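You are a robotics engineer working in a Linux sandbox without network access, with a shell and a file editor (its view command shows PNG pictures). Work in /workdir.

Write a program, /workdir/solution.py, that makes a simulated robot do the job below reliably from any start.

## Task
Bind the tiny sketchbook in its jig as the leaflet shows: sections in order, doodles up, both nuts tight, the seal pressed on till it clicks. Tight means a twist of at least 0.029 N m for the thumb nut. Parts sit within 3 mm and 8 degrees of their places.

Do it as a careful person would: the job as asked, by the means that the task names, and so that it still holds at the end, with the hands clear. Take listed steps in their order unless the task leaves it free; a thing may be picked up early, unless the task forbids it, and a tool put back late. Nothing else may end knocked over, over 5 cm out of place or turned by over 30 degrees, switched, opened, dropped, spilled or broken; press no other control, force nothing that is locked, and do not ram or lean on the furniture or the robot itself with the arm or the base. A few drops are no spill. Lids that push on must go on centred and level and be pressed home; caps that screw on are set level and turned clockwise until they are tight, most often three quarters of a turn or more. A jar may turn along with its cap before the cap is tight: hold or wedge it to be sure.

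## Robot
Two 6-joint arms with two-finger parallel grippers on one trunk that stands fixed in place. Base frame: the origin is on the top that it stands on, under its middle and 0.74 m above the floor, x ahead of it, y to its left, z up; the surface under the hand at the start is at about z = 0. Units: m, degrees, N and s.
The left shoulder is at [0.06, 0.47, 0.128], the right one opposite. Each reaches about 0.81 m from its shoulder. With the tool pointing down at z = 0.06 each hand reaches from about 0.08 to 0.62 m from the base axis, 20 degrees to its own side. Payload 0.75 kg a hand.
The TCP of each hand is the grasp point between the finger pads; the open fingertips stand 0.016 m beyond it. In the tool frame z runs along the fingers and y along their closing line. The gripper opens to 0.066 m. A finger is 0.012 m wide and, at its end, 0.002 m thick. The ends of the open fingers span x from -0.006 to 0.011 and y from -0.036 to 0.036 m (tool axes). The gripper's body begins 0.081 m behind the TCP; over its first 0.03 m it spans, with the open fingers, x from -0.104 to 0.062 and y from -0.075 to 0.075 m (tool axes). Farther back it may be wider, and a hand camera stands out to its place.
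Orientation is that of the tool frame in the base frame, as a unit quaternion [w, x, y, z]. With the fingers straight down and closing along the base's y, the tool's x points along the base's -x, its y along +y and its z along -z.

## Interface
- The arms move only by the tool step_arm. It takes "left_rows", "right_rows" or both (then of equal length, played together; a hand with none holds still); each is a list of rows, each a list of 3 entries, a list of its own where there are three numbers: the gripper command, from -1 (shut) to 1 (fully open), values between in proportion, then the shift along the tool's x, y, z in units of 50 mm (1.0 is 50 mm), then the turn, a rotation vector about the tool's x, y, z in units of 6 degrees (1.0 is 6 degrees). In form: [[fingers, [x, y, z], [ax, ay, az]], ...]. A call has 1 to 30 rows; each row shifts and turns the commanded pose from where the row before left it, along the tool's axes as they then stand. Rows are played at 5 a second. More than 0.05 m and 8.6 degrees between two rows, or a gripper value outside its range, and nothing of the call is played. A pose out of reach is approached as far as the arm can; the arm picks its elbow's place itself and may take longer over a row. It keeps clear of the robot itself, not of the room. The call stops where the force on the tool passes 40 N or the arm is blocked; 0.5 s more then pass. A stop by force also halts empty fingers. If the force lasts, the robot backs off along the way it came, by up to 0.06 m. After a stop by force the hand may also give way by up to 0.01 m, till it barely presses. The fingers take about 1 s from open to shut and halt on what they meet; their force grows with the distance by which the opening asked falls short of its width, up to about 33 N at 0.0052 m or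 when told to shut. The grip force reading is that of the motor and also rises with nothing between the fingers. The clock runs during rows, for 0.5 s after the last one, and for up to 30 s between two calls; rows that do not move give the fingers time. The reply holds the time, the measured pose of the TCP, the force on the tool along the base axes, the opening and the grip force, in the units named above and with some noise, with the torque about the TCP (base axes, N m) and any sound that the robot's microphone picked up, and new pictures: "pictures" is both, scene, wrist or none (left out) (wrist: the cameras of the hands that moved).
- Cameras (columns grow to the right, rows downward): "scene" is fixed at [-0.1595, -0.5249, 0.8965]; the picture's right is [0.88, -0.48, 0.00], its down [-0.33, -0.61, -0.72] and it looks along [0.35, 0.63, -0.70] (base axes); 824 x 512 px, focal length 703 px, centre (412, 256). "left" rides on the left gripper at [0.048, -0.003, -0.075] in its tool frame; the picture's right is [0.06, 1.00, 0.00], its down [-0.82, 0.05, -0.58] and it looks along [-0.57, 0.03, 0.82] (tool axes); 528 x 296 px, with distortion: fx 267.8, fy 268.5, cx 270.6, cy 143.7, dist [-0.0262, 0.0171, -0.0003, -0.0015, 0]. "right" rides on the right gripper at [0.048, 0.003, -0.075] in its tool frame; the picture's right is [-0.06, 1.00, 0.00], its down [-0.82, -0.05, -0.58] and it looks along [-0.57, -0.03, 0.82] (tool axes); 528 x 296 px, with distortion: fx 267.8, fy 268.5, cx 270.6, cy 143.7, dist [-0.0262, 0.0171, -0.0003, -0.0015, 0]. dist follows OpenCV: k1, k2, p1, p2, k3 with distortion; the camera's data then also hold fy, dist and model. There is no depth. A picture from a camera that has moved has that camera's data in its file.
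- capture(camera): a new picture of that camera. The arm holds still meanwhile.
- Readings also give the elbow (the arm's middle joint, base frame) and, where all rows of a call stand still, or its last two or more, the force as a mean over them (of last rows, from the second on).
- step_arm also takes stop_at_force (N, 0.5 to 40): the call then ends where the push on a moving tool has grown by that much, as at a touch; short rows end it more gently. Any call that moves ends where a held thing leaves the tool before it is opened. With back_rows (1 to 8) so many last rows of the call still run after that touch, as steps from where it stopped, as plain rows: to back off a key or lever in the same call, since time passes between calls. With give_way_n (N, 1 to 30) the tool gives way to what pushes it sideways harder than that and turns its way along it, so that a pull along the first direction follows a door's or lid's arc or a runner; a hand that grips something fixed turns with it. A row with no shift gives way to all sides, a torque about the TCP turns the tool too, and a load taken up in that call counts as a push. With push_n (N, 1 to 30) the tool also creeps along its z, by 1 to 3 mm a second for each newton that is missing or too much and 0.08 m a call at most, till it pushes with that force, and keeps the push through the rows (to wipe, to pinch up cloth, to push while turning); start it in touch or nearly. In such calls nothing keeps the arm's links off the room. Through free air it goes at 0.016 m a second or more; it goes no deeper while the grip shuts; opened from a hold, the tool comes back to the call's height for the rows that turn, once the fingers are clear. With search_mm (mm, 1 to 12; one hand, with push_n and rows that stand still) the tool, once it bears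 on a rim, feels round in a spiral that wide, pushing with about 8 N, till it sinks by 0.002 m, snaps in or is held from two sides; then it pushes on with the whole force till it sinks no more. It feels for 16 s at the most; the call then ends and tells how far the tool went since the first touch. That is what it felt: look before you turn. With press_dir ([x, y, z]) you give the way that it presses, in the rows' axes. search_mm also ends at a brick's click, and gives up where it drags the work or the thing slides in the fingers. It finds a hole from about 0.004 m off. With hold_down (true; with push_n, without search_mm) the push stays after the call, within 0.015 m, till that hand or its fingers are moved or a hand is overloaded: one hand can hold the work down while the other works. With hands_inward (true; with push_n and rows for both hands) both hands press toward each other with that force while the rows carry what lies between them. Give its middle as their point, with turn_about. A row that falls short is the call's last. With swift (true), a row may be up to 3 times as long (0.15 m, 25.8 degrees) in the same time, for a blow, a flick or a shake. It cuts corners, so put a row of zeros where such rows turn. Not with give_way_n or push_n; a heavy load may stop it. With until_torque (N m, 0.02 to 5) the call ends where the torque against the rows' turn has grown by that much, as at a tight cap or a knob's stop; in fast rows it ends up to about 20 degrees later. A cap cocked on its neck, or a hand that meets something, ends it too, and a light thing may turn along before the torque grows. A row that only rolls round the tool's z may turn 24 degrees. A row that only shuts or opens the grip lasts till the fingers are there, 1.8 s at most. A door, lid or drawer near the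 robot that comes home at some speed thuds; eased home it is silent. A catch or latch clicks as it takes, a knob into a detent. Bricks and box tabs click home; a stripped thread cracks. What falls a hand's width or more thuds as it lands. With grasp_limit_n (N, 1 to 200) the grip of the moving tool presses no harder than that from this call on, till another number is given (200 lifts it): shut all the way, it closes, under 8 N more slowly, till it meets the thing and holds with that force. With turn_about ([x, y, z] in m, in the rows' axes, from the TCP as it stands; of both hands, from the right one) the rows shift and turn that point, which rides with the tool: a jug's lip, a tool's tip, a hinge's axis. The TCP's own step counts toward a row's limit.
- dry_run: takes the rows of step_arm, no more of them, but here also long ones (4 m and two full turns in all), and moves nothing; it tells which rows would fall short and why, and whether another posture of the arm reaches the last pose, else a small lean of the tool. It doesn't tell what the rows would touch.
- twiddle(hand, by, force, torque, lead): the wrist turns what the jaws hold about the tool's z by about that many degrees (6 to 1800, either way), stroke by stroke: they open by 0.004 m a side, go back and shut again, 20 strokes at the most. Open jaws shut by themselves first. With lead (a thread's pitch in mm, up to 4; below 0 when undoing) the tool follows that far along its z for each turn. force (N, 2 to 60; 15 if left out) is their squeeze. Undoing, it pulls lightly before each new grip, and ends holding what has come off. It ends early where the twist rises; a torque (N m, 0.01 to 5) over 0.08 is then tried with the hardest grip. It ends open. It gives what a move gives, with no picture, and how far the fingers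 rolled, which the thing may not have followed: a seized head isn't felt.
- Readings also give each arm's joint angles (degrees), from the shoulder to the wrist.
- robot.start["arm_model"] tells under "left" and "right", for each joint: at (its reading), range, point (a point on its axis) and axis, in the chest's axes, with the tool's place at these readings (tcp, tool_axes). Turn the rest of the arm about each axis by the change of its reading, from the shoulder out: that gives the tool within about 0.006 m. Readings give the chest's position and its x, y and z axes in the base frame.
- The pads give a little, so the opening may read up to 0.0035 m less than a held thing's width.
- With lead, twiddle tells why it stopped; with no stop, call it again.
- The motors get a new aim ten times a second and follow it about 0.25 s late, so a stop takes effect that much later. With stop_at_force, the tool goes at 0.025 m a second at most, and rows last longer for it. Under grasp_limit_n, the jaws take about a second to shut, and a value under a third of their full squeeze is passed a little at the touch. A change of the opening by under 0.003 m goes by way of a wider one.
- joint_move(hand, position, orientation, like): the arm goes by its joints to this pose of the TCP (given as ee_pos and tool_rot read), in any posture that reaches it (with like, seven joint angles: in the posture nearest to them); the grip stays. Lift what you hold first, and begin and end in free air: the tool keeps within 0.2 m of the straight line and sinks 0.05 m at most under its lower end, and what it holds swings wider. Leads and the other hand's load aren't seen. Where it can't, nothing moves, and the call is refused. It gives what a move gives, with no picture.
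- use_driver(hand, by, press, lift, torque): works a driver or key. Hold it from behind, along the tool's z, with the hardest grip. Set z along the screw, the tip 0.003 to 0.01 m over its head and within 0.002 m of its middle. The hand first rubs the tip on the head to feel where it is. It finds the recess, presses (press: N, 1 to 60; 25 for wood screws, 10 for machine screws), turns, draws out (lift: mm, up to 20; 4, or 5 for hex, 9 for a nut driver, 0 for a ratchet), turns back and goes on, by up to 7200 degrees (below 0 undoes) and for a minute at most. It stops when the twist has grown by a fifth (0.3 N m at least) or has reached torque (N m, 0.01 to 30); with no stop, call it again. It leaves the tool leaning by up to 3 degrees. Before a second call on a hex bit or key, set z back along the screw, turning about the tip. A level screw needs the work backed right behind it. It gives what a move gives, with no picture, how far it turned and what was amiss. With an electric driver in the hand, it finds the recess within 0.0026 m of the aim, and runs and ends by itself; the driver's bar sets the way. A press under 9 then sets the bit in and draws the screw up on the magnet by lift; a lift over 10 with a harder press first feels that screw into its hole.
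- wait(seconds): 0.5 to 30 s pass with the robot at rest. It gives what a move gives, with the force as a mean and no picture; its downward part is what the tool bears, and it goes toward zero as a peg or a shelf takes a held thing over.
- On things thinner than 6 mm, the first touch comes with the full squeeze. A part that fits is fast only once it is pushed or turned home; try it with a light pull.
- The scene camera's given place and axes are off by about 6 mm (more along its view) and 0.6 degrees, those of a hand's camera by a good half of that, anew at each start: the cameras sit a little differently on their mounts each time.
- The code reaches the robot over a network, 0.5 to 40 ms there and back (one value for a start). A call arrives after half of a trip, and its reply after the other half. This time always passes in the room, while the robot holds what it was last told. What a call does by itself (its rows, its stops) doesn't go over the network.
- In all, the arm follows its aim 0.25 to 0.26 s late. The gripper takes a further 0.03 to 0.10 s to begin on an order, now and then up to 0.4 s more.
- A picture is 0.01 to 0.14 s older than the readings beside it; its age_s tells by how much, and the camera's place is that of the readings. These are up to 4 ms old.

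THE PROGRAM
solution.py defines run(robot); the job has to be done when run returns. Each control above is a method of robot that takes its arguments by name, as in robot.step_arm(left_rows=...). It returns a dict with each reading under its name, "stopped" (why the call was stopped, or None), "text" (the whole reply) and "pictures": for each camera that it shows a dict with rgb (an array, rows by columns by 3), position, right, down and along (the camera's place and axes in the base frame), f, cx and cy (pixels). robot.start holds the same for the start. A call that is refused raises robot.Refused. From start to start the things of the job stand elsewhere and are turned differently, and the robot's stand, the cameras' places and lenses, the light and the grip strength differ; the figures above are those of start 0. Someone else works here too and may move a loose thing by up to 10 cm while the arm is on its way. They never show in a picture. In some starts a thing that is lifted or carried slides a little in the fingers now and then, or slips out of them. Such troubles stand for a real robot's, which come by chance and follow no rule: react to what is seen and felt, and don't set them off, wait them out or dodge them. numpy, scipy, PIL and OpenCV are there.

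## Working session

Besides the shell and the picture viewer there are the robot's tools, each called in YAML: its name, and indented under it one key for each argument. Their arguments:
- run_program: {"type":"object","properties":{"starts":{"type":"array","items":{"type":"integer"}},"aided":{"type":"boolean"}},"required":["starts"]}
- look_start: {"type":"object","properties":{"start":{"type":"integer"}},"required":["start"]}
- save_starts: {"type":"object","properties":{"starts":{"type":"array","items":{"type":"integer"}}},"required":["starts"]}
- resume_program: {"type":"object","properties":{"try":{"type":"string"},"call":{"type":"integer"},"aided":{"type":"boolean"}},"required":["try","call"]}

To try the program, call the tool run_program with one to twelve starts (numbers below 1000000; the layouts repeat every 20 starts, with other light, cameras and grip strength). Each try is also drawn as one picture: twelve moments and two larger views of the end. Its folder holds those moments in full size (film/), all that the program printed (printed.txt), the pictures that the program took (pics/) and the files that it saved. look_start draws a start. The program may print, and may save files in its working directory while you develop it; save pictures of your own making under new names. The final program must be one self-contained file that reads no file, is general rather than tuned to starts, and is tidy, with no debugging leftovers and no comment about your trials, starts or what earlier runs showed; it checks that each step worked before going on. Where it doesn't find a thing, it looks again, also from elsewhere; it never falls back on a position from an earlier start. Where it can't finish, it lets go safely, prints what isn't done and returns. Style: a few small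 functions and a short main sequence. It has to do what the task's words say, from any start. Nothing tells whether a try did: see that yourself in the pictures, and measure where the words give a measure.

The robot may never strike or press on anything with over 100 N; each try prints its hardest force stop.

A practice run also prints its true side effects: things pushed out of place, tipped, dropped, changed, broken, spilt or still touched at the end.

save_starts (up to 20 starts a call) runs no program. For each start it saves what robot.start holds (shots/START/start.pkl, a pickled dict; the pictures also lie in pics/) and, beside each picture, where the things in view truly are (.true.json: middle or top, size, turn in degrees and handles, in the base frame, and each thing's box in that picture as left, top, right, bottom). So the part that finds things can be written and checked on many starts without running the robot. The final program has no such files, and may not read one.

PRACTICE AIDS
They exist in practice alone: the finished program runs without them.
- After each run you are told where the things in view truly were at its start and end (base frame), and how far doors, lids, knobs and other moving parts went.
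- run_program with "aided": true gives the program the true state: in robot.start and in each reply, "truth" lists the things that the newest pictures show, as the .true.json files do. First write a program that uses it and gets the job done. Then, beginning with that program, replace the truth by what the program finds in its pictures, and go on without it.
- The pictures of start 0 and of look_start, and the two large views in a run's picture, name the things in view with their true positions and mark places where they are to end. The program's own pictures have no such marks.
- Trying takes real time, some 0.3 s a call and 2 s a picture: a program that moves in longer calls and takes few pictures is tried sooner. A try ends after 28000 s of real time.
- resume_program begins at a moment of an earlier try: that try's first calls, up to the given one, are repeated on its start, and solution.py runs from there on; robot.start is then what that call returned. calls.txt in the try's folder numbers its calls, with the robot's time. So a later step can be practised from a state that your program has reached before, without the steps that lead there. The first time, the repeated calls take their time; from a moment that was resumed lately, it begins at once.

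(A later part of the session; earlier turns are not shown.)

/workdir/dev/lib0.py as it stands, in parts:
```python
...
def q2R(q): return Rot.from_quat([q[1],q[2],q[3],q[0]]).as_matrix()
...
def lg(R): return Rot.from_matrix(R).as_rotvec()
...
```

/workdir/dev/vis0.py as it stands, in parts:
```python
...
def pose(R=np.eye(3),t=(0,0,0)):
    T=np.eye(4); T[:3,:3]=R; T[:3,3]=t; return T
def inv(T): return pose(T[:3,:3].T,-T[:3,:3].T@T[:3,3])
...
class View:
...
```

View /workdir/tmp/a.png

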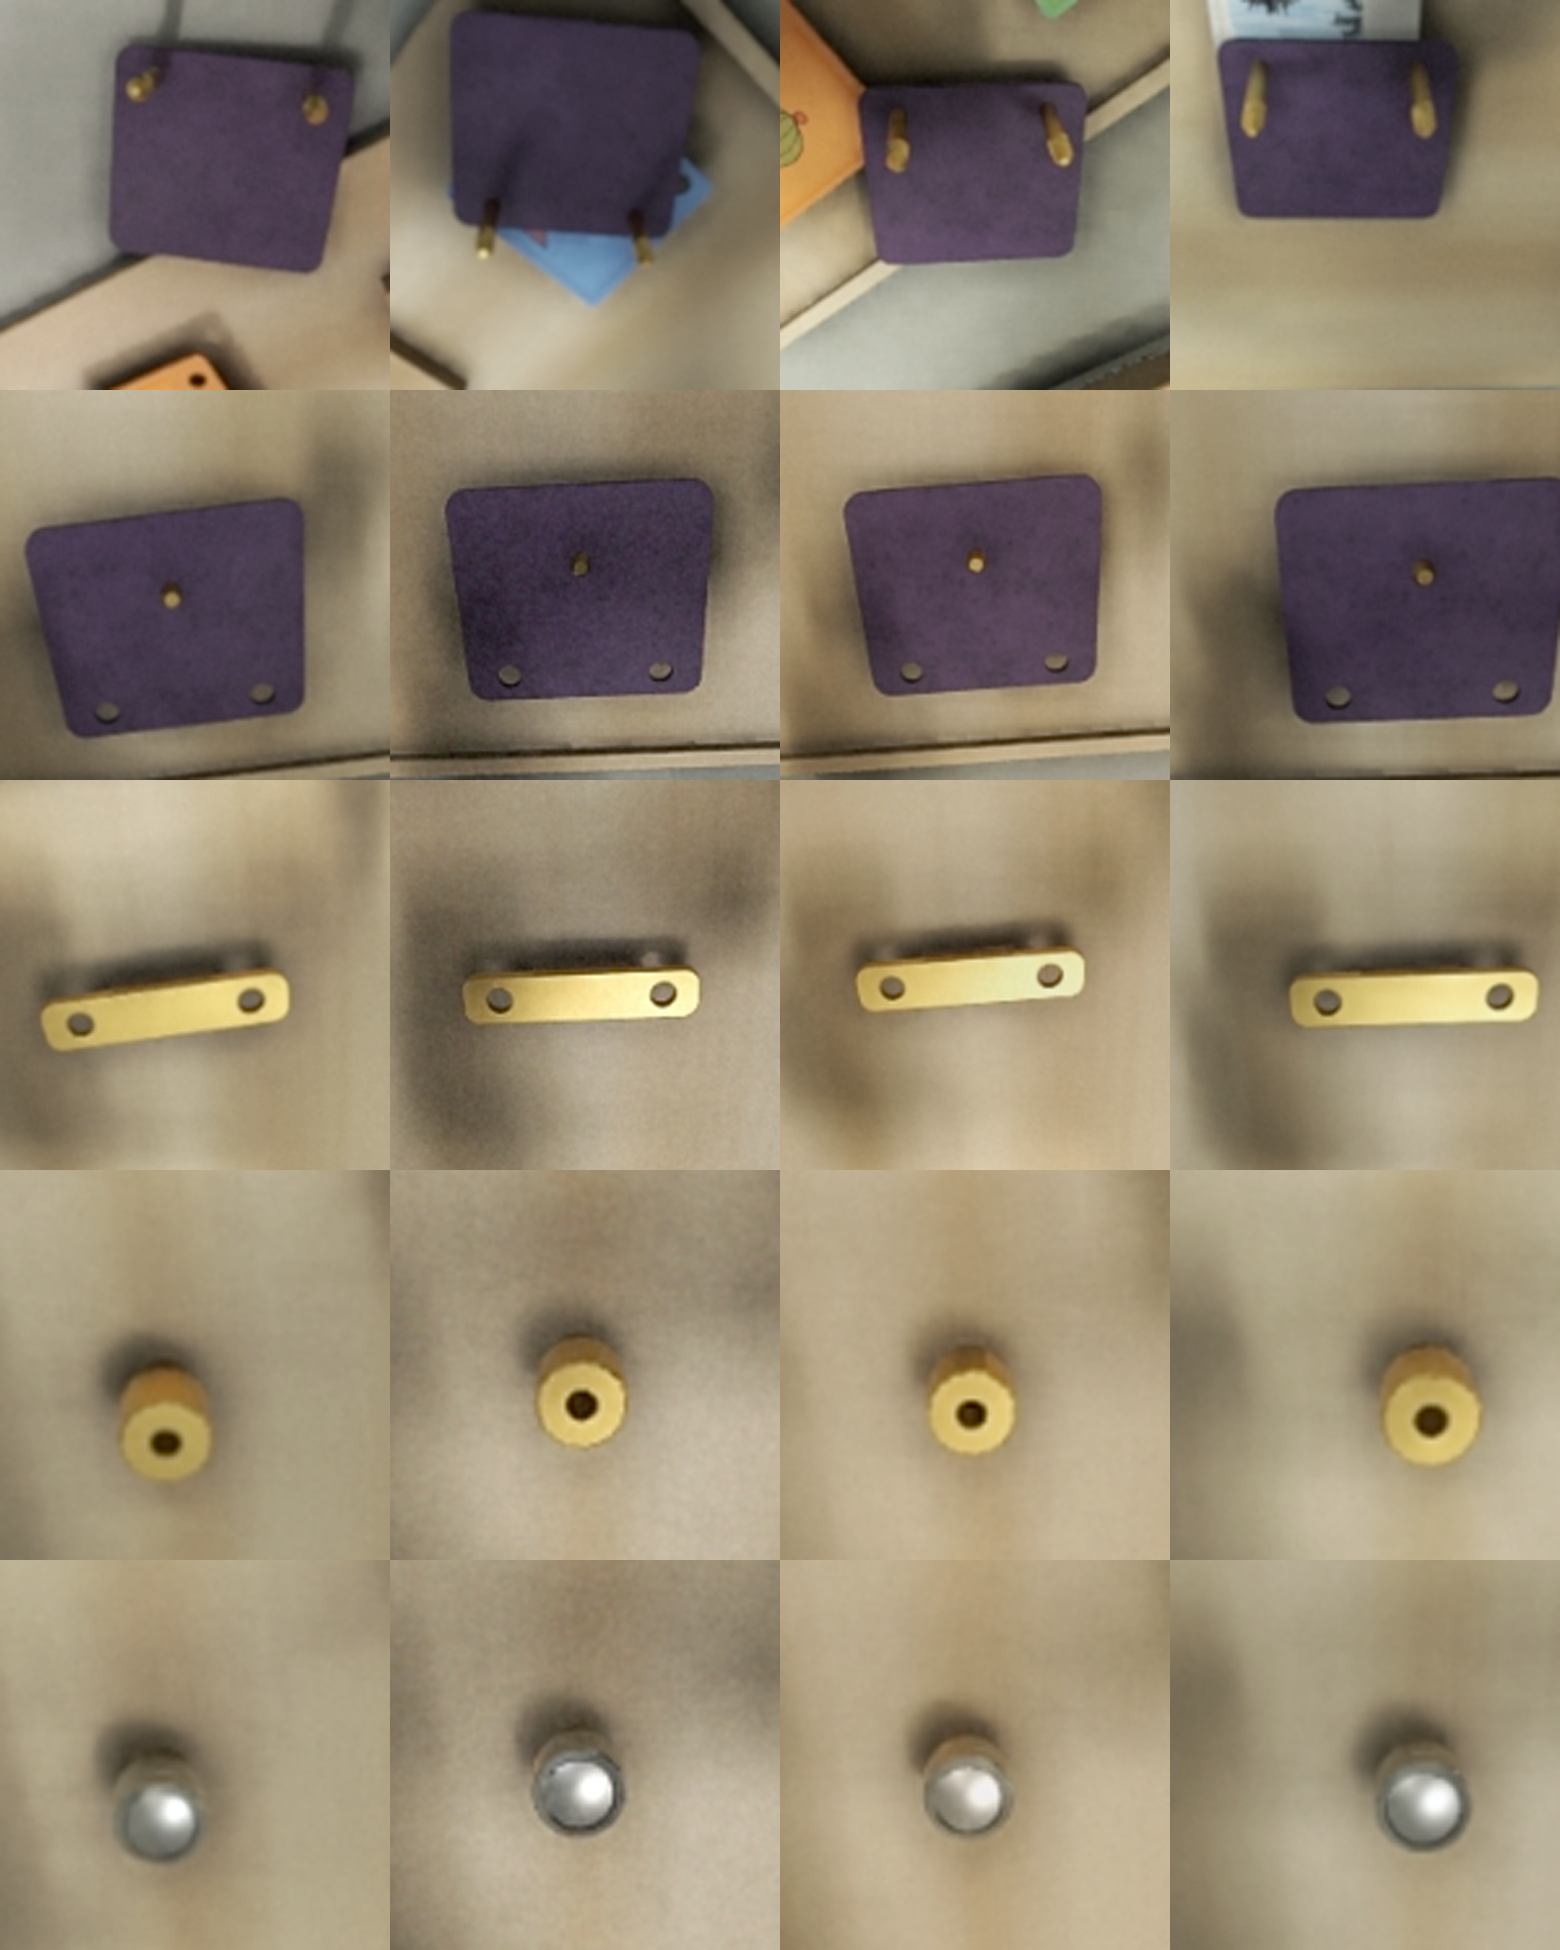

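```bash
mkdir -p /workdir/dev/src; cd /workdir/dev; python - <<'E'
import pickle,numpy as np
st=pickle.load(open('../shots/0/start.pkl','rb'))
print([k for k in st]); p=st['pictures']['left']; print({k:v for k,v in p.items() if k!='rgb'})
print(st['arm_model']['right']['axis'],st['arm_model']['right']['range'])
from vis0 import *
for s in range(6):
    st=pickle.load(open(f'../shots/{s}/start.pkl','rb'))
    for h in('left','right'):
        v=View(st['pictures'][h]); M=inv(pose(q2R(st[h+'_tool_rot']),st[h+'_ee_pos']))@v.T
        print(s,h,M[:3,3]*1e3,np.degrees(lg(M[:3,:3])),v.f,v.c,st[h+'_ee_pos'])
E
python fing.py | tail -42 | awk 'NR<=6 || NR>40'
```

```text
['stopped', 'text', 'time', 'left_ee_pos', 'left_tool_rot', 'left_wrist_force', 'left_wrist_torque', 'left_grip_width', 'left_grip_force', 'left_joint angles', 'left_elbow', 'right_ee_pos', 'right_tool_rot', 'right_wrist_force', 'right_wrist_torque', 'right_grip_width', 'right_grip_force', 'right_joint angles', 'right_elbow', 'chest position', 'chest axes', 'pictures', 'arm_model']
{'position': array([0.2627, 0.4817, 0.3505]), 'right': array([-0.0592,  0.9982,  0.0012]), 'down': array([0.8241, 0.0482, 0.5644]), 'along': array([ 0.5633,  0.0344, -0.8254]), 'f': 267.8, 'cx': 270.6, 'cy': 143.7, 'fy': 268.5, 'dist': array([-0.0262,  0.0171, -0.0003, -0.0015,  0.    ]), 'model': 'radial', 'age_s': 0.048}
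[[0.0, 0.0, 1.0], [-0.0004, 1.0, 0.0], [0.0, 0.0, 0.0], [-0.0004, 1.0, 0.0], [0.9956, 0.0004, -0.0942], [-0.0002, 1.0, 0.0021], [-0.0141, 0.0021, -0.9999]] [[-175.0, 175.0], [-104.0, 70.0], [0.0, 0.0], [2.0, 178.0], [-175.0, 175.0], [-105.0, 126.0], [-175.0, 175.0]]
0 left [ 48.4467  -3.2    -74.4291] [-28.1391 -26.4884  83.6559] [267.8 268.5] [270.1 143.2] [0.3101, 0.4849, 0.2754]
0 right [ 47.848    3.4541 -74.0306] [-26.9332 -28.5704  90.2127] [267.8 268.5] [270.1 143.2] [0.3958, -0.4695, 0.2032]
1 left [ 48.235   -2.6513 -73.8383] [-28.0599 -26.4125  83.567 ] [267.8 268.5] [270.1 143.2] [0.3754, 0.3506, 0.278]
1 right [ 47.343    3.0545 -73.7384] [-26.8904 -28.4546  90.15  ] [267.8 268.5] [270.1 143.2] [0.3954, -0.4692, 0.2032]
2 left [ 48.0371  -3.2466 -74.1299] [-28.0999 -26.5504  83.6179] [267.8 268.5] [270.1 143.2] [0.2701, 0.4048, 0.3271]
2 right [ 48.8313   2.7004 -73.7348] [-26.9971 -28.6187  90.2088] [267.8 268.5] [270.1 143.2] [0.3956, -0.4707, 0.2034]
3 left [ 48.1456  -2.5509 -74.3275] [-28.1041 -26.4595  83.5691] [267.8 268.5] [270.1 143.2] [0.2792, 0.4317, 0.3244]
3 right [ 47.3355   2.8449 -74.0503] [-26.9656 -28.5702  90.2046] [267.8 268.5] [270.1 143.2] [0.3954, -0.4699, 0.2033]
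4 left [ 47.9893  -2.8    -74.2428] [-27.9764 -26.4337  83.5443] [267.8 268.5] [270.1 143.2] [0.2935, 0.3356, 0.319]
4 right [ 47.9213   3.2419 -73.5427] [-26.8033 -28.5737  90.1952] [267.8 268.5] [270.1 143.2] [0.3954, -0.4698, 0.2033]
5 left [ 47.9448  -3.0042 -74.2507] [-28.1036 -26.3638  83.684 ] [267.8 268.5] [270.1 143.2] [0.2845, 0.3072, 0.3377]
5 right [ 48.8767   2.9487 -73.5333] [-26.8835 -28.5244  90.2748] [267.8 268.5] [270.1 143.2] [0.3956, -0.4708, 0.2029]
[ 0.0133  0.0034  0.0129  0.002  -0.3366  0.092   0.2076  0.4259  0.0133  0.0129  0.0007  0.005   0.0052] 0.07802533753731736 0.20536114061230387
0 left [ 48.4  -3.2 -74.4] [-28.1 -26.5  83.7] [267.8 268.5] [ 0.5  1.5 -0.1] [0.19 0.03 0.27] 71 0.19
0 right [ 47.8   3.5 -74. ] [-26.9 -28.6  90.2] [267.8 268.5] [-9.8  0.7  7.8] [-0.23  0.21 -0.04] 71 0.1
1 left [ 48.2  -2.7 -73.8] [-28.1 -26.4  83.6] [267.8 268.5] [-8.9 -2.2  2.8] [ 0.04  0.21 -0.13] 70 0.15
1 right [ 47.3   3.1 -73.7] [-26.9 -28.5  90.1] [267.8 268.5] [-8.9 -0.4  4.5] [-0.05  0.51 -0.19] 72 0.14
2 left [ 48.   -3.2 -74.1] [-28.1 -26.6  83.6] [267.8 268.5] [-8.7 -2.2  3.5] [-0.17 -0.37 -0.13] 68 0.17
19 right [ 47.6   2.4 -73.5] [-26.8 -28.6  90.3] [267.8 268.5] [-6.5 -0.2  9.6] [ 0.17  0.07 -0.12] 69 0.15
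[-0.0053  0.0003  0.0033 -0.0018  0.0028 -0.001 ] [-0.005  -0.0002  0.0037 -0.0028  0.0025 -0.0018] [0.0031 0.0026 0.0041 0.0043 0.0042 0.0042]
```

```bash
cd /workdir/dev/src; cat > a_geom.py <<'E'
"""Binds the tiny sketchbook in its jig.

The left arm assembles; the right arm passes it what lies beyond its reach. Poses are 4 x 4 matrices in the base
frame. The frame of a part sits in the middle of its underside, with z up and y toward the spine. The frame of a hand
sits between the fingertips, with z up the fingers, x along their closing line and y toward the camera.
"""
import cv2
import numpy as np
from scipy.optimize import least_squares
from scipy.spatial.transform import Rotation

MM, DEG = 1e-3, np.pi / 180


class Trouble(Exception):
    """A step did not work."""


# ---------------------------------------------------------------- poses

def pose(place=(0, 0, 0), turn=(0, 0, 0)):
    T = np.eye(4)
    T[:3, :3], T[:3, 3] = cv2.Rodrigues(np.array(turn, float))[0], place
    return T


def shift(x=0, y=0, z=0):
    return pose((x, y, z))


def upright(place, yaw=0):
    return pose(place, (0, 0, yaw))


def inverse(T):
    return np.linalg.inv(T)


def apply(T, points):
    return np.asarray(points) @ T[:3, :3].T + T[:3, 3]


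def vector(T):
    """The place and the rotation vector of a pose."""
    return np.r_[T[:3, 3], Rotation.from_matrix(T[:3, :3]).as_rotvec()]


def nudge(x):
    return pose(x[:3], x[3:])


def yaw_of(T):
    return np.arctan2(T[1, 0] - T[0, 1], T[0, 0] + T[1, 1])


def tilt_of(T):
    return np.arccos(np.clip(T[2, 2], -1, 1))


def levelled(T):
    return upright(T[:3, 3], yaw_of(T))


def apart(A, B):
    """The distance between two poses along the table."""
    return np.linalg.norm(A[:2, 3] - B[:2, 3])


def wrap(angle):
    return (angle + np.pi) % (2 * np.pi) - np.pi


E
cat > b_shapes.py <<'E'
# ---------------------------------------------------------------- shapes
# Edges are rows of a point and a direction; seen from outside, the thing lies to the left of that direction.

def line(a, b, count):
    a, b = np.array(a, float), np.array(b, float)
    along = (np.arange(count)[:, None] + 0.5) / count
    return np.c_[a + (b - a) * along, np.tile((b - a) / np.linalg.norm(b - a), (count, 1))]


def circle(x, y, z, radius, count, hole=False):
    angle = 2 * np.pi * np.arange(count) / count
    c, s, sign = np.cos(angle), np.sin(angle), -1 if hole else 1
    return np.c_[x + radius * c, y + radius * s, z + 0 * c, -sign * s, sign * c, 0 * c]


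def rectangle(width, depth, z, pitch, y=0, corner=1 * MM):
    w, d = width / 2, depth / 2
    sides = [((corner - w, -d), (w - corner, -d)), ((w, corner - d), (w, d - corner)),
             ((w - corner, d), (corner - w, d)), ((-w, d - corner), (-w, corner - d))]
    return np.vstack([line((a[0], a[1] + y, z), (b[0], b[1] + y, z), max(2, int(np.hypot(*np.subtract(b, a)) / pitch)))
                      for a, b in sides])


def finger_edges(width):
    """The outlines of both fingers in the hand's frame: inner edge, tip, outer edge."""
    edges = []
    for side in (1, -1):
        corners = [[side * (width / 2 + 2.76 * MM), -12.1 * MM, 30 * MM], [side * width / 2, -2 * MM, 0],
                   [side * width / 2, 8 * MM, 0], [side * (width / 2 + 2 * MM), 8 * MM, 0],
                   [side * (width / 2 + 14.8 * MM), 14.2 * MM, 30 * MM]]
        edges += [line(*[corners[i], corners[i + 1]][::-side], count) for i, count in ((0, 14), (1, 8), (3, 14))]
    return np.vstack(edges)


JIG_TOP, JIG_BED = 20 * MM, 32.5 * MM
BAR_Y = 42.4 * MM
JIG_EDGES = np.vstack([rectangle(50.7 * MM, 6.2 * MM, JIG_TOP + 0.6 * MM, 2 * MM, BAR_Y),
                       rectangle(110 * MM, 140.2 * MM, JIG_TOP, 5 * MM, corner=5 * MM),
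                       rectangle(44.9 * MM, 39.1 * MM, JIG_BED, 2.5 * MM, corner=3 * MM)])


E
cat > c_view.py <<'E'
# ---------------------------------------------------------------- pictures

def spread(side, height, tilt, yaw):
    """How far a pose may be off, in mm and degrees."""
    return np.array([side * MM, side * MM, height * MM, tilt * DEG, tilt * DEG, yaw * DEG])


class View:
    """A picture of a hand's camera, and where that camera was."""

    def __init__(self, picture, camera):
        self.rgb, self.camera = picture["rgb"].astype(np.float32), camera
        self.focal = np.array([picture["f"], picture.get("fy", picture["f"])])
        self.centre = np.array([picture["cx"], picture["cy"]]) - 0.5
        self.distortion = np.array(picture.get("dist", np.zeros(5)))
        self.free = np.ones(self.rgb.shape[:2], np.float32)

    def pixels(self, points):
        P = apply(inverse(self.camera), points)
        x, y = np.moveaxis(np.clip(P[..., :2] / np.maximum(P[..., 2:], 1e-3), -2, 2), -1, 0)
        k1, k2, p1, p2, k3 = self.distortion
        r = x * x + y * y
        gain = 1 + r * (k1 + r * (k2 + r * k3))
        bent = [x * gain + 2 * p1 * x * y + p2 * (r + 2 * x * x), y * gain + p1 * (r + 2 * y * y) + 2 * p2 * x * y]
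        return np.stack(bent, -1) * self.focal + self.centre

    def on_plane(self, pixels, height):
        """Where the rays of these pixels meet a level plane."""
        flat = ((np.asarray(pixels, float) - self.centre) / self.focal).reshape(-1, 1, 2)
        flat = cv2.undistortPoints(flat, np.eye(3), self.distortion).reshape(-1, 2)
        rays, eye = np.c_[flat, np.ones(len(flat))] @ self.camera[:3, :3].T, self.camera[:3, 3]
        return eye + rays * (height - eye[2]) / np.minimum(rays[:, 2:], -0.05)

    @staticmethod
    def sample(image, pixels):
        return cv2.remap(image, pixels.astype(np.float32), None, cv2.INTER_CUBIC)

    def hide(self, points):
        """Marks the convex hull of these points as not to be looked at."""
        hidden = np.zeros(self.free.shape, np.uint8)
        cv2.fillConvexPoly(hidden, cv2.convexHull(self.pixels(points).round().astype(np.int32)), 1)
        self.free[cv2.dilate(hidden, np.ones((7, 7))) > 0] = 0

    def seen(self, pixels):
        inside = np.all((pixels > 3) & (pixels < np.array(self.free.shape[::-1]) - 4), axis=-1)
        return inside & (self.sample(self.free, pixels[None])[0] > 0.5)

    def search(self, T, edges, reach, mask=None):
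        """Looks across each edge for the nearest strong step: of colour, or out of the mask if one is given."""
        points = apply(T, edges[:, :3])
        at = self.pixels(points)
        along = self.pixels(points + 0.1 * MM * edges[:, 3:] @ T[:3, :3].T) - at
        along /= np.linalg.norm(along, axis=1, keepdims=True) + 1e-9
        out = along[:, ::-1] * [-1, 1]
        offsets = np.arange(-reach - 1, reach + 1.1, 0.5)
        grid = at[:, None] + offsets[:, None] * out[:, None]
        profile = sum(self.sample(self.rgb if mask is None else mask, grid + k * along[:, None]) for k in (-1, 0, 1))
        step = (profile[:, :-2] - profile[:, 2:]) / 3
        step = np.linalg.norm(step, axis=2) if mask is None else 50 * step
        best = np.argmax((step * np.exp(-0.5 * (offsets[1:-1] / reach) ** 2))[:, 1:-1], axis=1) + 1
        a, b, c = (step[np.arange(len(best)), best + k] for k in (-1, 0, 1))
        offset = offsets[best + 1] + 0.5 * np.clip(0.5 * (a - c) / np.minimum(a - 2 * b + c, -1e-6), -1, 1)
        return at + offset[:, None] * out, out, (b > 2) & (b >= np.maximum(a, c)) & self.seen(at)

    def fit(self, edges, T, doubt, reaches, mask=None, prior=None):
        """Moves a pose till its edges lie on those in the picture. Gives it and the share of edges that do."""
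        prior = T if prior is None else prior
        for reach in reaches:
            found, out, ok = self.search(T, edges, reach, mask)
            for _ in range(4):
                inside = inverse(self.camera) @ T
                P = apply(inside, edges[:, :3])
                miss = np.sum((self.pixels(apply(T, edges[:, :3])) - found) * out, axis=1)
                slope = np.c_[out, -np.sum(out * P[:, :2], axis=1) / P[:, 2]] * self.focal[0] / P[:, 2:] @ inside[:3, :3]
                J = np.c_[slope, np.cross(edges[:, :3], slope)]
                weight = ok / (1 + (4 * miss / reach) ** 2) / (0.5 * reach) ** 2
                pull = J.T @ (weight * miss) + vector(inverse(prior) @ T) / doubt ** 2
                T = T @ nudge(-np.linalg.solve(J.T * weight @ J + np.diag(doubt ** -2), pull))
        seen = self.seen(found).sum()
        return T, np.sum(ok & (np.abs(miss) < 0.7)) / max(seen, 0.4 * len(edges))


E
cat > d_arm.py <<'E'
# ---------------------------------------------------------------- arms

JOINTS = [0, 1, 3, 4, 5, 6]
TOOL_TO_HAND = np.array([[0, 1, 0, 0], [1, 0, 0, 0], [0, 0, -1, 16 * MM], [0, 0, 0, 1]])
OPEN = 66 * MM
FRICTION = np.array([0.18, 0.7, 0.5, 0.2, 0.37, 0.35]) * DEG  # how far each joint trails its command


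class Arm:
    def __init__(self, robot, side):
        self.robot, self.side = robot, side
        model, chest = robot.start["arm_model"][side], np.array(robot.start["chest position"])
        self.zero, self.limits = np.radians(model["at"])[JOINTS], np.radians(model["range"])[JOINTS]
        self.pivots, self.axes = np.array(model["point"])[JOINTS] + chest, np.array(model["axis"])[JOINTS]
        self.axes /= np.linalg.norm(self.axes, axis=1, keepdims=True)
        self.home = pose(model["tcp"] + chest, Rotation.from_matrix(np.transpose(model["tool_axes"])).as_rotvec())
        self.offsets = np.zeros(6)                           # true joint angles less those read
        self.bias = np.array([0, -0.5, 0, 0, 0, 0]) * DEG    # command less angle where a joint is slack
        self.read(robot.start)
        self.aim, self.opening = self.angles, OPEN
        picture = robot.start["pictures"][side]
        axes = Rotation.from_matrix(np.transpose([picture["right"], picture["down"], picture["along"]]))
        self.mount = inverse(self.hand) @ pose(picture["position"], axes.as_rotvec())
        self.mount_by_fingers(picture)

    def forward(self, angles):
        """The hand's pose at these joint angles, and its Jacobian."""
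        T, axes, pivots = np.eye(4), [], []
        for axis, pivot, angle in zip(self.axes, self.pivots, angles - self.zero):
            axes.append(T[:3, :3] @ axis)
            pivots.append(apply(T, pivot))
            T = T @ pose(pivot, axis * angle) @ pose(-pivot)
        T = T @ self.home @ TOOL_TO_HAND
        return T, np.c_[np.cross(axes, T[:3, 3] - pivots), axes].T

    def backward(self, goal, angles=None):
        """The joint angles for a pose of the hand, or None where it has none."""
        if angles is None:
            bearing = np.arctan2(*(goal[:3, 3] - self.pivots[0])[1::-1])
            sign = np.sign(self.axes[0, 2])
            angles = np.array([sign * bearing, 0.2, 1.8, 0, 1.1, sign * wrap(bearing - yaw_of(goal) + np.pi / 2)])
        for _ in range(40):
            T, J = self.forward(angles)
            miss = np.r_[goal[:3, 3] - T[:3, 3], vector(goal @ inverse(T))[3:]]
            if np.abs(miss).max() < 1e-6:
                return np.r_[angles[:5], wrap(angles[5])]
            step = np.linalg.lstsq(J, miss, rcond=None)[0]
            angles = angles + step * min(1, 0.3 / np.abs(step).max())
        return None

    def reaches(self, *goals):
        margin = np.array([5, 5, 18, 60, 5, 5]) * DEG
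        angles = [self.backward(goal) for goal in goals]
        return all(q is not None and np.all((q > self.limits[:, 0] + margin) & (q < self.limits[:, 1] - margin))
                   for q in angles)

    def read(self, reply):
        w, x, y, z = reply[self.side + "_tool_rot"]
        tool = pose(reply[self.side + "_ee_pos"], Rotation.from_quat([x, y, z, w]).as_rotvec())
        self.angles = self.backward(tool @ TOOL_TO_HAND, np.radians(reply[self.side + "_joint angles"])[JOINTS])
        self.width, self.reply = reply[self.side + "_grip_width"], reply

    @property
    def hand(self):
        return self.forward(self.angles + self.offsets)[0]

    def play(self, commands, **options):
        """Sends joint commands as rows. A call that was cut short leaves the command where the arm stands."""
        for first in range(0, len(commands), 30):
            tools = [self.forward(q)[0] @ inverse(TOOL_TO_HAND) for q in [self.aim, *commands[first:first + 30]]]
            steps = [vector(inverse(a) @ b) for a, b in zip(tools, tools[1:])]
            rows = [[2 * self.opening / OPEN - 1, (s[:3] / 0.05).tolist(), (s[3:] / (6 * DEG)).tolist()] for s in steps]
            self.read(self.robot.step_arm(**{self.side + "_rows": rows}, **options))
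            if self.reply["stopped"] or any("out of reach" in key for key in self.reply):
                self.aim = self.angles
                return False
            self.aim = commands[first:first + 30][-1]
        return True

    def move(self, *goals, speed=1.0, learn=True, **options):
        """Goes through these poses, each joint led by its friction, and leaves the joints slack at the last one."""
        commands, start = [], self.angles
        for goal in goals:
            if not self.reaches(goal):
                raise Trouble(f"the {self.side} arm does not reach {goal[:3, 3].round(3)}")
            end = self.backward(goal) - self.offsets
            travel = end - start
            length = max(np.abs(travel).max() / (5 * DEG), *(
                np.linalg.norm(part) / most for q in (start, end)
                for part, most in zip(np.split(self.forward(q)[1] @ travel, 2), (35 * MM, 6.5 * DEG))))
            count = int(length / speed) + 2
            pace = np.minimum(1, np.minimum(np.arange(count), np.arange(count)[::-1]) / 2 + 0.5)
            lead = self.bias + FRICTION * np.tanh(travel / (0.1 * DEG))
            commands += [start + travel * done + lead for done in np.cumsum(pace) / pace.sum()]
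            start = end
        if not self.play(commands + [commands[-1], end + self.bias], **options):
            raise Trouble(f"the {self.side} arm was stopped: {self.reply['stopped'] or 'out of reach'}")
        if learn:
            self.bias = self.bias + 0.4 * (end - self.angles) * (np.abs(travel) > 1 * DEG)

    def mount_by_fingers(self, picture):
        """Corrects the camera's place on the hand from where the fingers show."""
        view = View(picture, self.mount)
        dark = -np.log(view.rgb.mean(axis=2) + 25)
        hand = shift(0, -5 * MM, 0)
        hand, _ = view.fit(finger_edges(self.width), hand, spread(20, 20, 0.4, 0.4), (25, 16, 10, 6, 3, 2), dark)
        self.mount = inverse(hand) @ self.mount

    def look(self):
        self.read(self.robot.capture(camera=self.side))
        hand = self.hand
        view = View(self.reply["pictures"][self.side], hand @ self.mount)
        for finger in np.split(finger_edges(self.width), 2):
            root = finger[[0, -1], :3] + finger[[0, -1], 3:] * np.sign(finger[[0, -1], 5:]) * 40 * MM
            view.hide(apply(hand, np.vstack([finger[:, :3], root])))
        return view


E
cat > ../build.py <<'E'
import sys,glob
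src=''.join(open(f).read() for f in sorted(glob.glob('/workdir/dev/src/[a-z]_*.py')))
for f in sys.argv[1:]: src+='\n'+open(f).read()
open('/workdir/solution.py','w').write(src.rstrip()+'\n'); open('/workdir/dev/S.py','w').write(src)
E
cd ..; cat > dv.py <<'E'
from S import *
import pickle
np.set_printoptions(precision=3,suppress=True,linewidth=170)
class Fake:
    def __init__(s,st): s.start=st
def draw(v,items,sc=2,box=None,gamma=1):
    rgb=255*(v.rgb/255)**gamma*(0.6+0.4*v.free[...,None])
    im=cv2.resize(rgb.astype(np.uint8),None,fx=sc,fy=sc,interpolation=cv2.INTER_CUBIC)
    for uv,col in items:
        for u in uv:
            if np.all(np.abs(u)<2000): cv2.circle(im,tuple(np.round(((u+0.5)*sc-0.5)*8).astype(int)),8,col,-1,cv2.LINE_AA,3)
    if box is not None:
        x,y,r=box; x=int(np.clip(x,r,528-r)); y=int(np.clip(y,r,296-r)); im=im[int((y-r)*sc):int((y+r)*sc),int((x-r)*sc):int((x+r)*sc)]
    return np.ascontiguousarray(im)
def label(im,t):
    cv2.putText(im,t,(3,14),cv2.FONT_HERSHEY_SIMPLEX,0.45,(0,0,0),3); cv2.putText(im,t,(3,14),cv2.FONT_HERSHEY_SIMPLEX,0.45,(255,255,0),1); return im
def tile(ims,cols,name='/workdir/tmp/a.png'):
    h=max(i.shape[0] for i in ims); w=max(i.shape[1] for i in ims); W=np.zeros((h*((len(ims)+cols-1)//cols),w*cols,3),np.uint8)
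    for k,i in enumerate(ims): W[(k//cols)*h:(k//cols)*h+i.shape[0],(k%cols)*w:(k%cols)*w+i.shape[1]]=i
    cv2.imwrite(name,W[...,::-1])
def fmt(T):
    x=vector(T); return f'{np.round(x[:3]*1e3,1)} {np.round(x[3:]/DEG,1)}'
E
python build.py; cat > t3.py <<'E'
from dv import *
ims=[];X=[]
for s in range(20):
    st=pickle.load(open(f'../shots/{s}/start.pkl','rb'))
    for h in('left','right'):
        r=Fake(st); r.capture=lambda camera:st; a=Arm(r,h); v=a.look(); X.append(a.mount[:3,3]*1e3)
        f=View(st['pictures'][h],a.mount); _,sc=f.fit(finger_edges(a.width),np.eye(4),spread(.1,.1,.1,.1),(2,),-np.log(f.rgb.mean(2)+25))
        q=a.backward(a.hand)
        if s<3 or sc<.9 or abs(q-a.angles).max()>1e-4: print(s,h,fmt(a.mount),round(sc,2),q/DEG,a.angles/DEG)
        if s<2: ims.append(draw(v,[(f.pixels(finger_edges(a.width)[:,:3]),(0,255,0))],1.3))
print(np.mean(X[::2],0),np.std(X[::2],0),np.mean(X[1::2],0)); tile(ims,2)
E
python t3.py
```

```text
0 left [-4.8 42.6 87.1] [144.8   4.5   1.5] 1.0 [ -3.381 -19.384 100.889  -0.049  99.339  -3.438] [ -3.381 -19.384 100.889  -0.049  99.339  -3.438]
0 right [ 2.9 52.5 94.5] [144.7  -4.3  -1.5] 0.97 [ 0.04  -3.731 99.159  0.115 85.422  0.099] [ 0.04  -3.731 99.159  0.115 85.422  0.099]
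1 left [-0.4 51.9 89.3] [144.7   4.3   1.4] 0.97 [20.78  -3.12  84.105 -0.101 99.713 20.604] [20.78  -3.12  84.105 -0.101 99.713 20.604]
1 right [ 3.4 51.3 90.7] [144.6  -4.4  -1.3] 0.93 [ 0.11  -3.807 99.213  0.115 85.443  0.165] [ 0.11  -3.807 99.213  0.115 85.443  0.165]
2 left [-0.9 51.1 90.6] [145.    4.3   1.2] 0.89 [ 17.197 -22.722  93.42    0.078 109.924  17.063] [ 17.197 -22.722  93.42    0.078 109.924  17.063]
2 right [ 5.4 49.4 82.1] [144.8  -4.4  -1.4] 0.89 [ 0.002 -3.73  99.087 -0.23  85.491 -0.142] [ 0.002 -3.73  99.087 -0.23  85.491 -0.142]
3 left [-4.3 43.8 89.7] [144.6   4.5   1.3] 0.88 [  9.947 -22.45   93.745  -0.002 109.333   9.908] [  9.947 -22.45   93.745  -0.002 109.333   9.908]
4 right [ 3.5 50.4 92.1] [144.9  -4.   -1.6] 0.89 [ 0.096 -3.822 99.24  -0.114 85.437 -0.173] [ 0.096 -3.822 99.24  -0.114 85.437 -0.173]
7 right [ 3.5 46.9 87.6] [144.8  -4.5  -1.4] 0.85 [ 0.093 -3.751 99.13  -0.001 85.468  0.165] [ 0.093 -3.751 99.13  -0.001 85.468  0.165]
8 right [ 1.9 48.9 92.5] [144.8  -4.1  -1.4] 0.89 [-0.08  -3.813 99.267 -0.233 85.393 -0.224] [-0.08  -3.813 99.267 -0.233 85.393 -0.224]
9 left [-9.6 47.8 90.3] [144.6   4.    1.5] 0.89 [ 22.529 -11.57   91.429  -0.079 100.84   22.351] [ 22.529 -11.57   91.429  -0.079 100.84   22.351]
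12 right [ 2.6 47.7 84.2] [144.9  -4.5  -1.4] 0.76 [ 62.235  29.127  46.027   0.012 105.892  61.858] [ 62.235  29.127  46.027   0.012 105.892  61.858]
18 right [-1.  51.2 90.3] [144.7  -4.9  -1.2] 0.88 [ 64.177  43.855  23.777  -0.052 113.361  63.767] [ 64.177  43.856  23.775  -0.052 113.361  63.767]
19 left [-7.1 46.9 90.9] [144.6   3.9   1.3] 0.89 [ 6.872 -9.491 94.838 -0.124 95.518  6.706] [ 6.872 -9.491 94.838 -0.124 95.518  6.706]
[-2.847 47.462 90.133] [2.764 3.127 3.913] [ 2.24  48.575 89.787]
```

View /workdir/tmp/a.png

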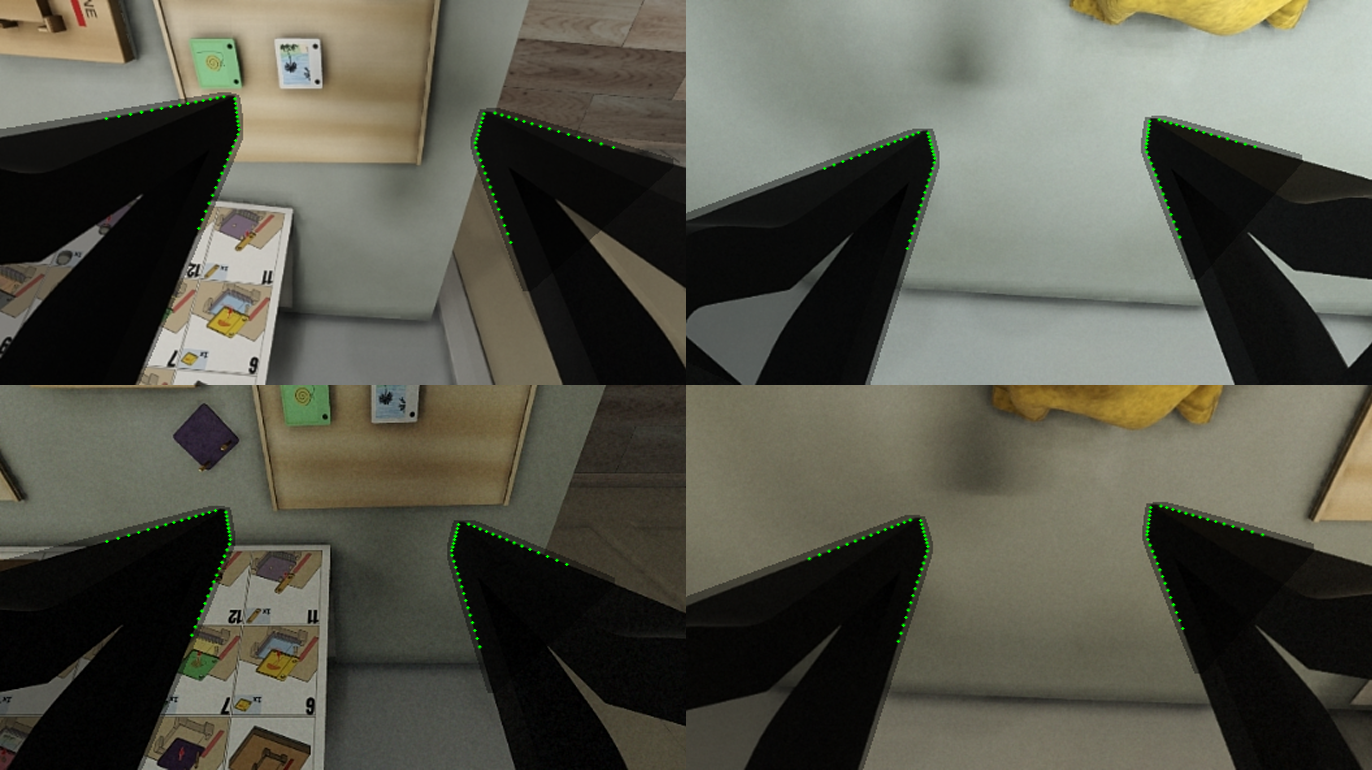

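```bash
cd /workdir/dev/src; python - <<'E'
import re
s=open('c_view.py').read()
a=s.index('    def hide('); b=s.index('    def seen(')
s=s[:a]+'''    def hide(self, pixels):
        """Marks the convex hull of these pixels as not to be looked at."""
        hidden = np.zeros(self.free.shape, np.uint8)
        cv2.fillConvexPoly(hidden, cv2.convexHull(pixels.round().astype(np.int32)), 1)
        self.free[cv2.dilate(hidden, np.ones((7, 7))) > 0] = 0

'''+s[b:]
open('c_view.py','w').write(s)
s=open('d_arm.py').read()
s=s.replace('''        hand = shift(0, -5 * MM, 0)
        hand, _ = view.fit(finger_edges(self.width), hand, ''','''        hand, _ = view.fit(finger_edges(self.width), np.eye(4), ''')
a=s.index('            root = ');b=s.index('        return view')
s=s[:a]+'''            outline = view.pixels(apply(hand, finger[:, :3]))
            ends, roots = outline[[0, -1]], outline[[13, -14]]
            view.hide(np.vstack([outline, ends + 8 * (ends - roots)]))
'''+s[b:]
open('d_arm.py','w').write(s)
s=open('b_shapes.py').read()
s=s.replace('''        edges += [line(*[corners[i], corners[i + 1]][::-side], count) for i, count in ((0, 14), (1, 8), (3, 14))]
''','''        for i, count in ((0, 14), (1, 8), (3, 14)):
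            edges.append(line(corners[i], corners[i + 1], count) * [1, 1, 1, -side, -side, -side])
''')
open('b_shapes.py','w').write(s)
E
cat > e_calib.py <<'E'
# ---------------------------------------------------------------- calibration on the jig

def gaze(arm, eye, target):
    """The pose of the hand that puts its camera at eye, with target just beyond the fingertips in the picture."""
    way = np.subtract(target, eye)
    pitch = np.arctan2(np.hypot(*way[:2]), -way[2]) - 28 * DEG
    return upright(eye, np.arctan2(way[1], way[0]) + np.pi / 2) @ pose(turn=(-pitch, 0, 0)) @ pose(-arm.mount[:3, 3])


def blobs(view, mask, height):
    """The patches of a mask as rectangles on a level plane: middle, yaw of the long side, length, width."""
    for contour in cv2.findContours(mask.astype(np.uint8), cv2.RETR_EXTERNAL, cv2.CHAIN_APPROX_NONE)[0]:
        if len(contour) >= 12:
            middle, size, angle = cv2.minAreaRect((view.on_plane(contour[:, 0], height)[:, :2] / MM).astype(np.float32))
            yield np.array(middle) * MM, (angle + 90 * (size[1] > size[0])) * DEG, max(size) * MM, min(size) * MM


def sight_jig(view):
    """The jig's pose, starting from its red bar, or None."""
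    r, g, b = np.moveaxis(cv2.GaussianBlur(view.rgb, (0, 0), 0.8) + 4, 2, 0)
    fits = [(None, 0.65)]
    for middle, yaw, length, width in blobs(view, (r > 1.8 * g) & (b > 0.62 * g) & (r > 1.7 * b), JIG_TOP):
        if 18 * MM < length < 70 * MM and width < 0.35 * length:
            for way in (0, np.pi):
                T = upright((*middle, 0), yaw + way) @ shift(y=-BAR_Y)
                fits.append(view.fit(JIG_EDGES, T, spread(10, 10, 4, 5), (8, 6, 4, 3, 2, 1.5)))
    return max(fits, key=lambda fit: fit[1])[0]


def calibrate(arm, sightings, jig, shared):
    """Fits the joints' offsets and the camera's mount to sightings of the jig. Gives the jig's pose."""
    doubt = np.r_[[1.5 * DEG] * 6, spread(0.4, 0.4, 0.3, 0.3), [0.1 * MM if shared else 0.1] * 3]
    placed = lambda x: upright((jig[0, 3] + x[12], jig[1, 3] + x[13], 0), yaw_of(jig) + x[14])

    def misses(x):
        seen = [inverse(placed(x)) @ arm.forward(q + x[:6])[0] @ nudge(x[6:12]) @ arm.mount @ T for q, T in sightings]
        return np.concatenate([vector(T) / spread(0.4, 0.5, 0.2, 0.15) for T in seen] + [x / doubt])

    x = least_squares(misses, np.zeros(15), x_scale=doubt).x
    x = least_squares(misses, x, x_scale=doubt, loss="soft_l1", f_scale=2).x
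    arm.offsets, arm.mount = x[:6], nudge(x[6:12]) @ arm.mount
    return placed(x), misses(x)


E
cd ..; cat > dbg.py <<'E'
import pickle,time
np.set_printoptions(precision=3,suppress=True,linewidth=170)
LOG=[]
def fmt(T):
    x=vector(T); return f'{np.round(x[:3]*1e3,1)} {np.round(x[3:]/DEG,1)}'
def keep(arm,v,tag,**kw):
    LOG.append(dict(tag=tag,side=arm.side,pic=arm.reply['pictures'][arm.side],camera=v.camera,free=np.packbits(v.free>0),hand=arm.hand,angles=arm.angles,width=arm.width,truth=arm.reply.get('truth'),time=arm.reply['time'],**kw))
def save(): pickle.dump(LOG,open('log.pkl','wb'))
E
cat > x1.py <<'E'
def run(robot):
    try: go(robot)
    finally: save()
def go(robot):
    L,R=Arm(robot,'left'),Arm(robot,'right'); things={}
    LOG.append(dict(tag='start',start=robot.start))
    def note(r):
        for t in r.get('truth',[]):
            if 'centre' in t: things[(t['name'],tuple(np.round(t['centre'],2)))]=t
    def mv(a,T,tag):
        a.move(T); v=a.look(); note(a.reply); keep(a,v,tag,goal=T); return v
    SUR=lambda y,x=0.22: upright((x,y,0.185),np.pi/2)@pose(turn=(-15*DEG,0,0))
    R.move(SUR(-0.3))
    def cal(a,eyes,jig,shared):
        S=[]
        for e in eyes:
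            v=mv(a,gaze(a,e,jig[:3,3]+[0,0,0.02]),'jig'); T=sight_jig(v)
            print(a.side,'jig',None if T is None else fmt(T),'err',fmt(inverse(LOG[-1]['goal'])@a.hand))
            if T is not None: S.append((a.angles,inverse(v.camera)@T))
        m=a.mount; jig,res=calibrate(a,S,jig,shared); print('offsets',a.offsets/DEG,'mount',fmt(a.mount@inverse(m)),'jig',fmt(jig),'rms',np.sqrt((res[:-15].reshape(-1,6)**2).mean(0)))
        return jig
    jig=sight_jig(mv(L,SUR(0.16),'first'))
    if jig is None: print('no jig'); return
    jig=levelled(jig); jig[2,3]=0
    jig=cal(L,apply(jig,[(-0.02,-0.07,0.18),(-0.09,0,0.2),(-0.07,0.1,0.17),(0.06,0.04,0.21),(0,0.075,0.17)]),jig,False)
    for y in(0.16,0.33,0.5): mv(L,SUR(y),'survey')
    def visit(A,names,side):
        for t in list(things.values()):
            c=np.array(t['centre'])
            if t['name'] not in names or (c[1]>0.08)!=side: continue
            T=upright((c[0],c[1],t['foot_top_z'][1]),np.radians(t['yaw']+90)+(0 if side else np.pi))
            if t['name']=='back cover':
                T=upright(T[:3,3],0)
            try:
                mv(A,T@shift(0,0.01,0.085),'hover'); LOG[-1]['t']=t
                mv(A,T@shift(0,0.005,0.02),'close'); LOG[-1]['t']=t; print(t['name'],'err',fmt(inverse(LOG[-1]['goal'])@A.hand))
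                A.move(T@shift(0,0.01,0.06))
            except Trouble as e: print(t['name'],e)
    visit(L,('back cover','page section'),True)
    L.move(upright((0.27,0.42,0.15),0))
    cal(R,[(0.36,-0.1,0.28),(0.3,-0.02,0.24),(0.15,0.0,0.24),(0.2,-0.06,0.31)],jig,True)
    for y in(-0.05,-0.2): mv(R,SUR(y,0.24),'survey')
    visit(R,('page section','front cover','spine strip','thumb nut','round seal'),False)
    LOG[0].update(things=list(things.values()),jig=jig,cal={a.side:(a.offsets,a.mount) for a in(L,R)}); print('bias',L.bias/DEG,R.bias/DEG,'time',R.reply['time'])
E
python build.py dbg.py x1.py; python t3.py | tail -4; cat > t4.py <<'E'
from dv import *
import vis0,time
for s in (2,3,8,10,11,16):
    L=pickle.load(open(f'../runs/005_start{s}/log.pkl','rb')); st=L[0]['start']; r=Fake(st); a=Arm(r,'left')
    l=[l for l in L if l['tag']=='survey'][2]; r.capture=lambda camera:l['r']; v=a.look(); t=time.time(); T=sight_jig(v); print(s,None if T is None else fmt(T),time.time()-t)
    print(a.reaches(upright((0.22,0.16,0.185),np.pi/2)@pose(turn=(-15*DEG,0,0))), fmt(a.hand), fmt(upright((0.22,0.16,0.185),np.pi/2)@pose(turn=(-15*DEG,0,0))))
tile([draw(v,[(v.pixels(apply(T,JIG_EDGES[:,:3])),(0,255,0))],2)],1)
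E
python t4.py
```

```text
16 right [-0.8 43.8 85.8] [144.6  -4.7  -1.3] 0.88 [ 0.134 -3.743 99.092 -0.119 85.5    0.096] [ 0.134 -3.743 99.092 -0.119 85.5    0.096]
17 right [-3.5 45.4 85.7] [144.7  -4.5  -1.5] 0.83 [ 63.432  36.186  37.853  -0.009 106.851  63.152] [ 63.432  36.186  37.853  -0.009 106.852  63.152]
19 left [-7.1 46.8 90.8] [144.6   3.9   1.3] 0.89 [ 6.872 -9.491 94.838 -0.124 95.518  6.706] [ 6.872 -9.491 94.838 -0.124 95.518  6.706]
[-2.858 47.46  90.126] [2.769 3.123 3.911] [ 2.238 48.581 89.799]
2 [319.7 155.6   0.1] [ 1.9 -1.8 -1.7] 0.02898573875427246
True [215.9 163.7 181.7] [12.1 11.  89.5] [220. 160. 185.] [-11.8 -11.8  89.4]
3 [300.5 147.5  -2.5] [-0.5  2.4 -3.5] 0.030391454696655273
True [217.6 162.4 181.8] [12.3 11.2 89.4] [220. 160. 185.] [-11.8 -11.8  89.4]
8 [314.2 134.5   2.3] [-1.9 -1.9 -2.9] 0.024936199188232422
True [217.4 162.  184.2] [11.8 11.3 89.5] [220. 160. 185.] [-11.8 -11.8  89.4]
10 [319.7 149.7   0.9] [ 1.2 -1.8 -4.1] 0.025847673416137695
True [216.7 163.5 184.2] [11.7 11.4 89.3] [220. 160. 185.] [-11.8 -11.8  89.4]
11 [315.7  94.1   3.2] [-1.4 -1.   4. ] 0.025766849517822266
True [216.3 163.  184.1] [11.5 11.4 89.4] [220. 160. 185.] [-11.8 -11.8  89.4]
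16 [301.6 144.    0.5] [-1.6  1.8  2. ] 0.02608513832092285
True [217.6 162.4 183.3] [11.8 10.9 89.7] [220. 160. 185.] [-11.8 -11.8  89.4]
```

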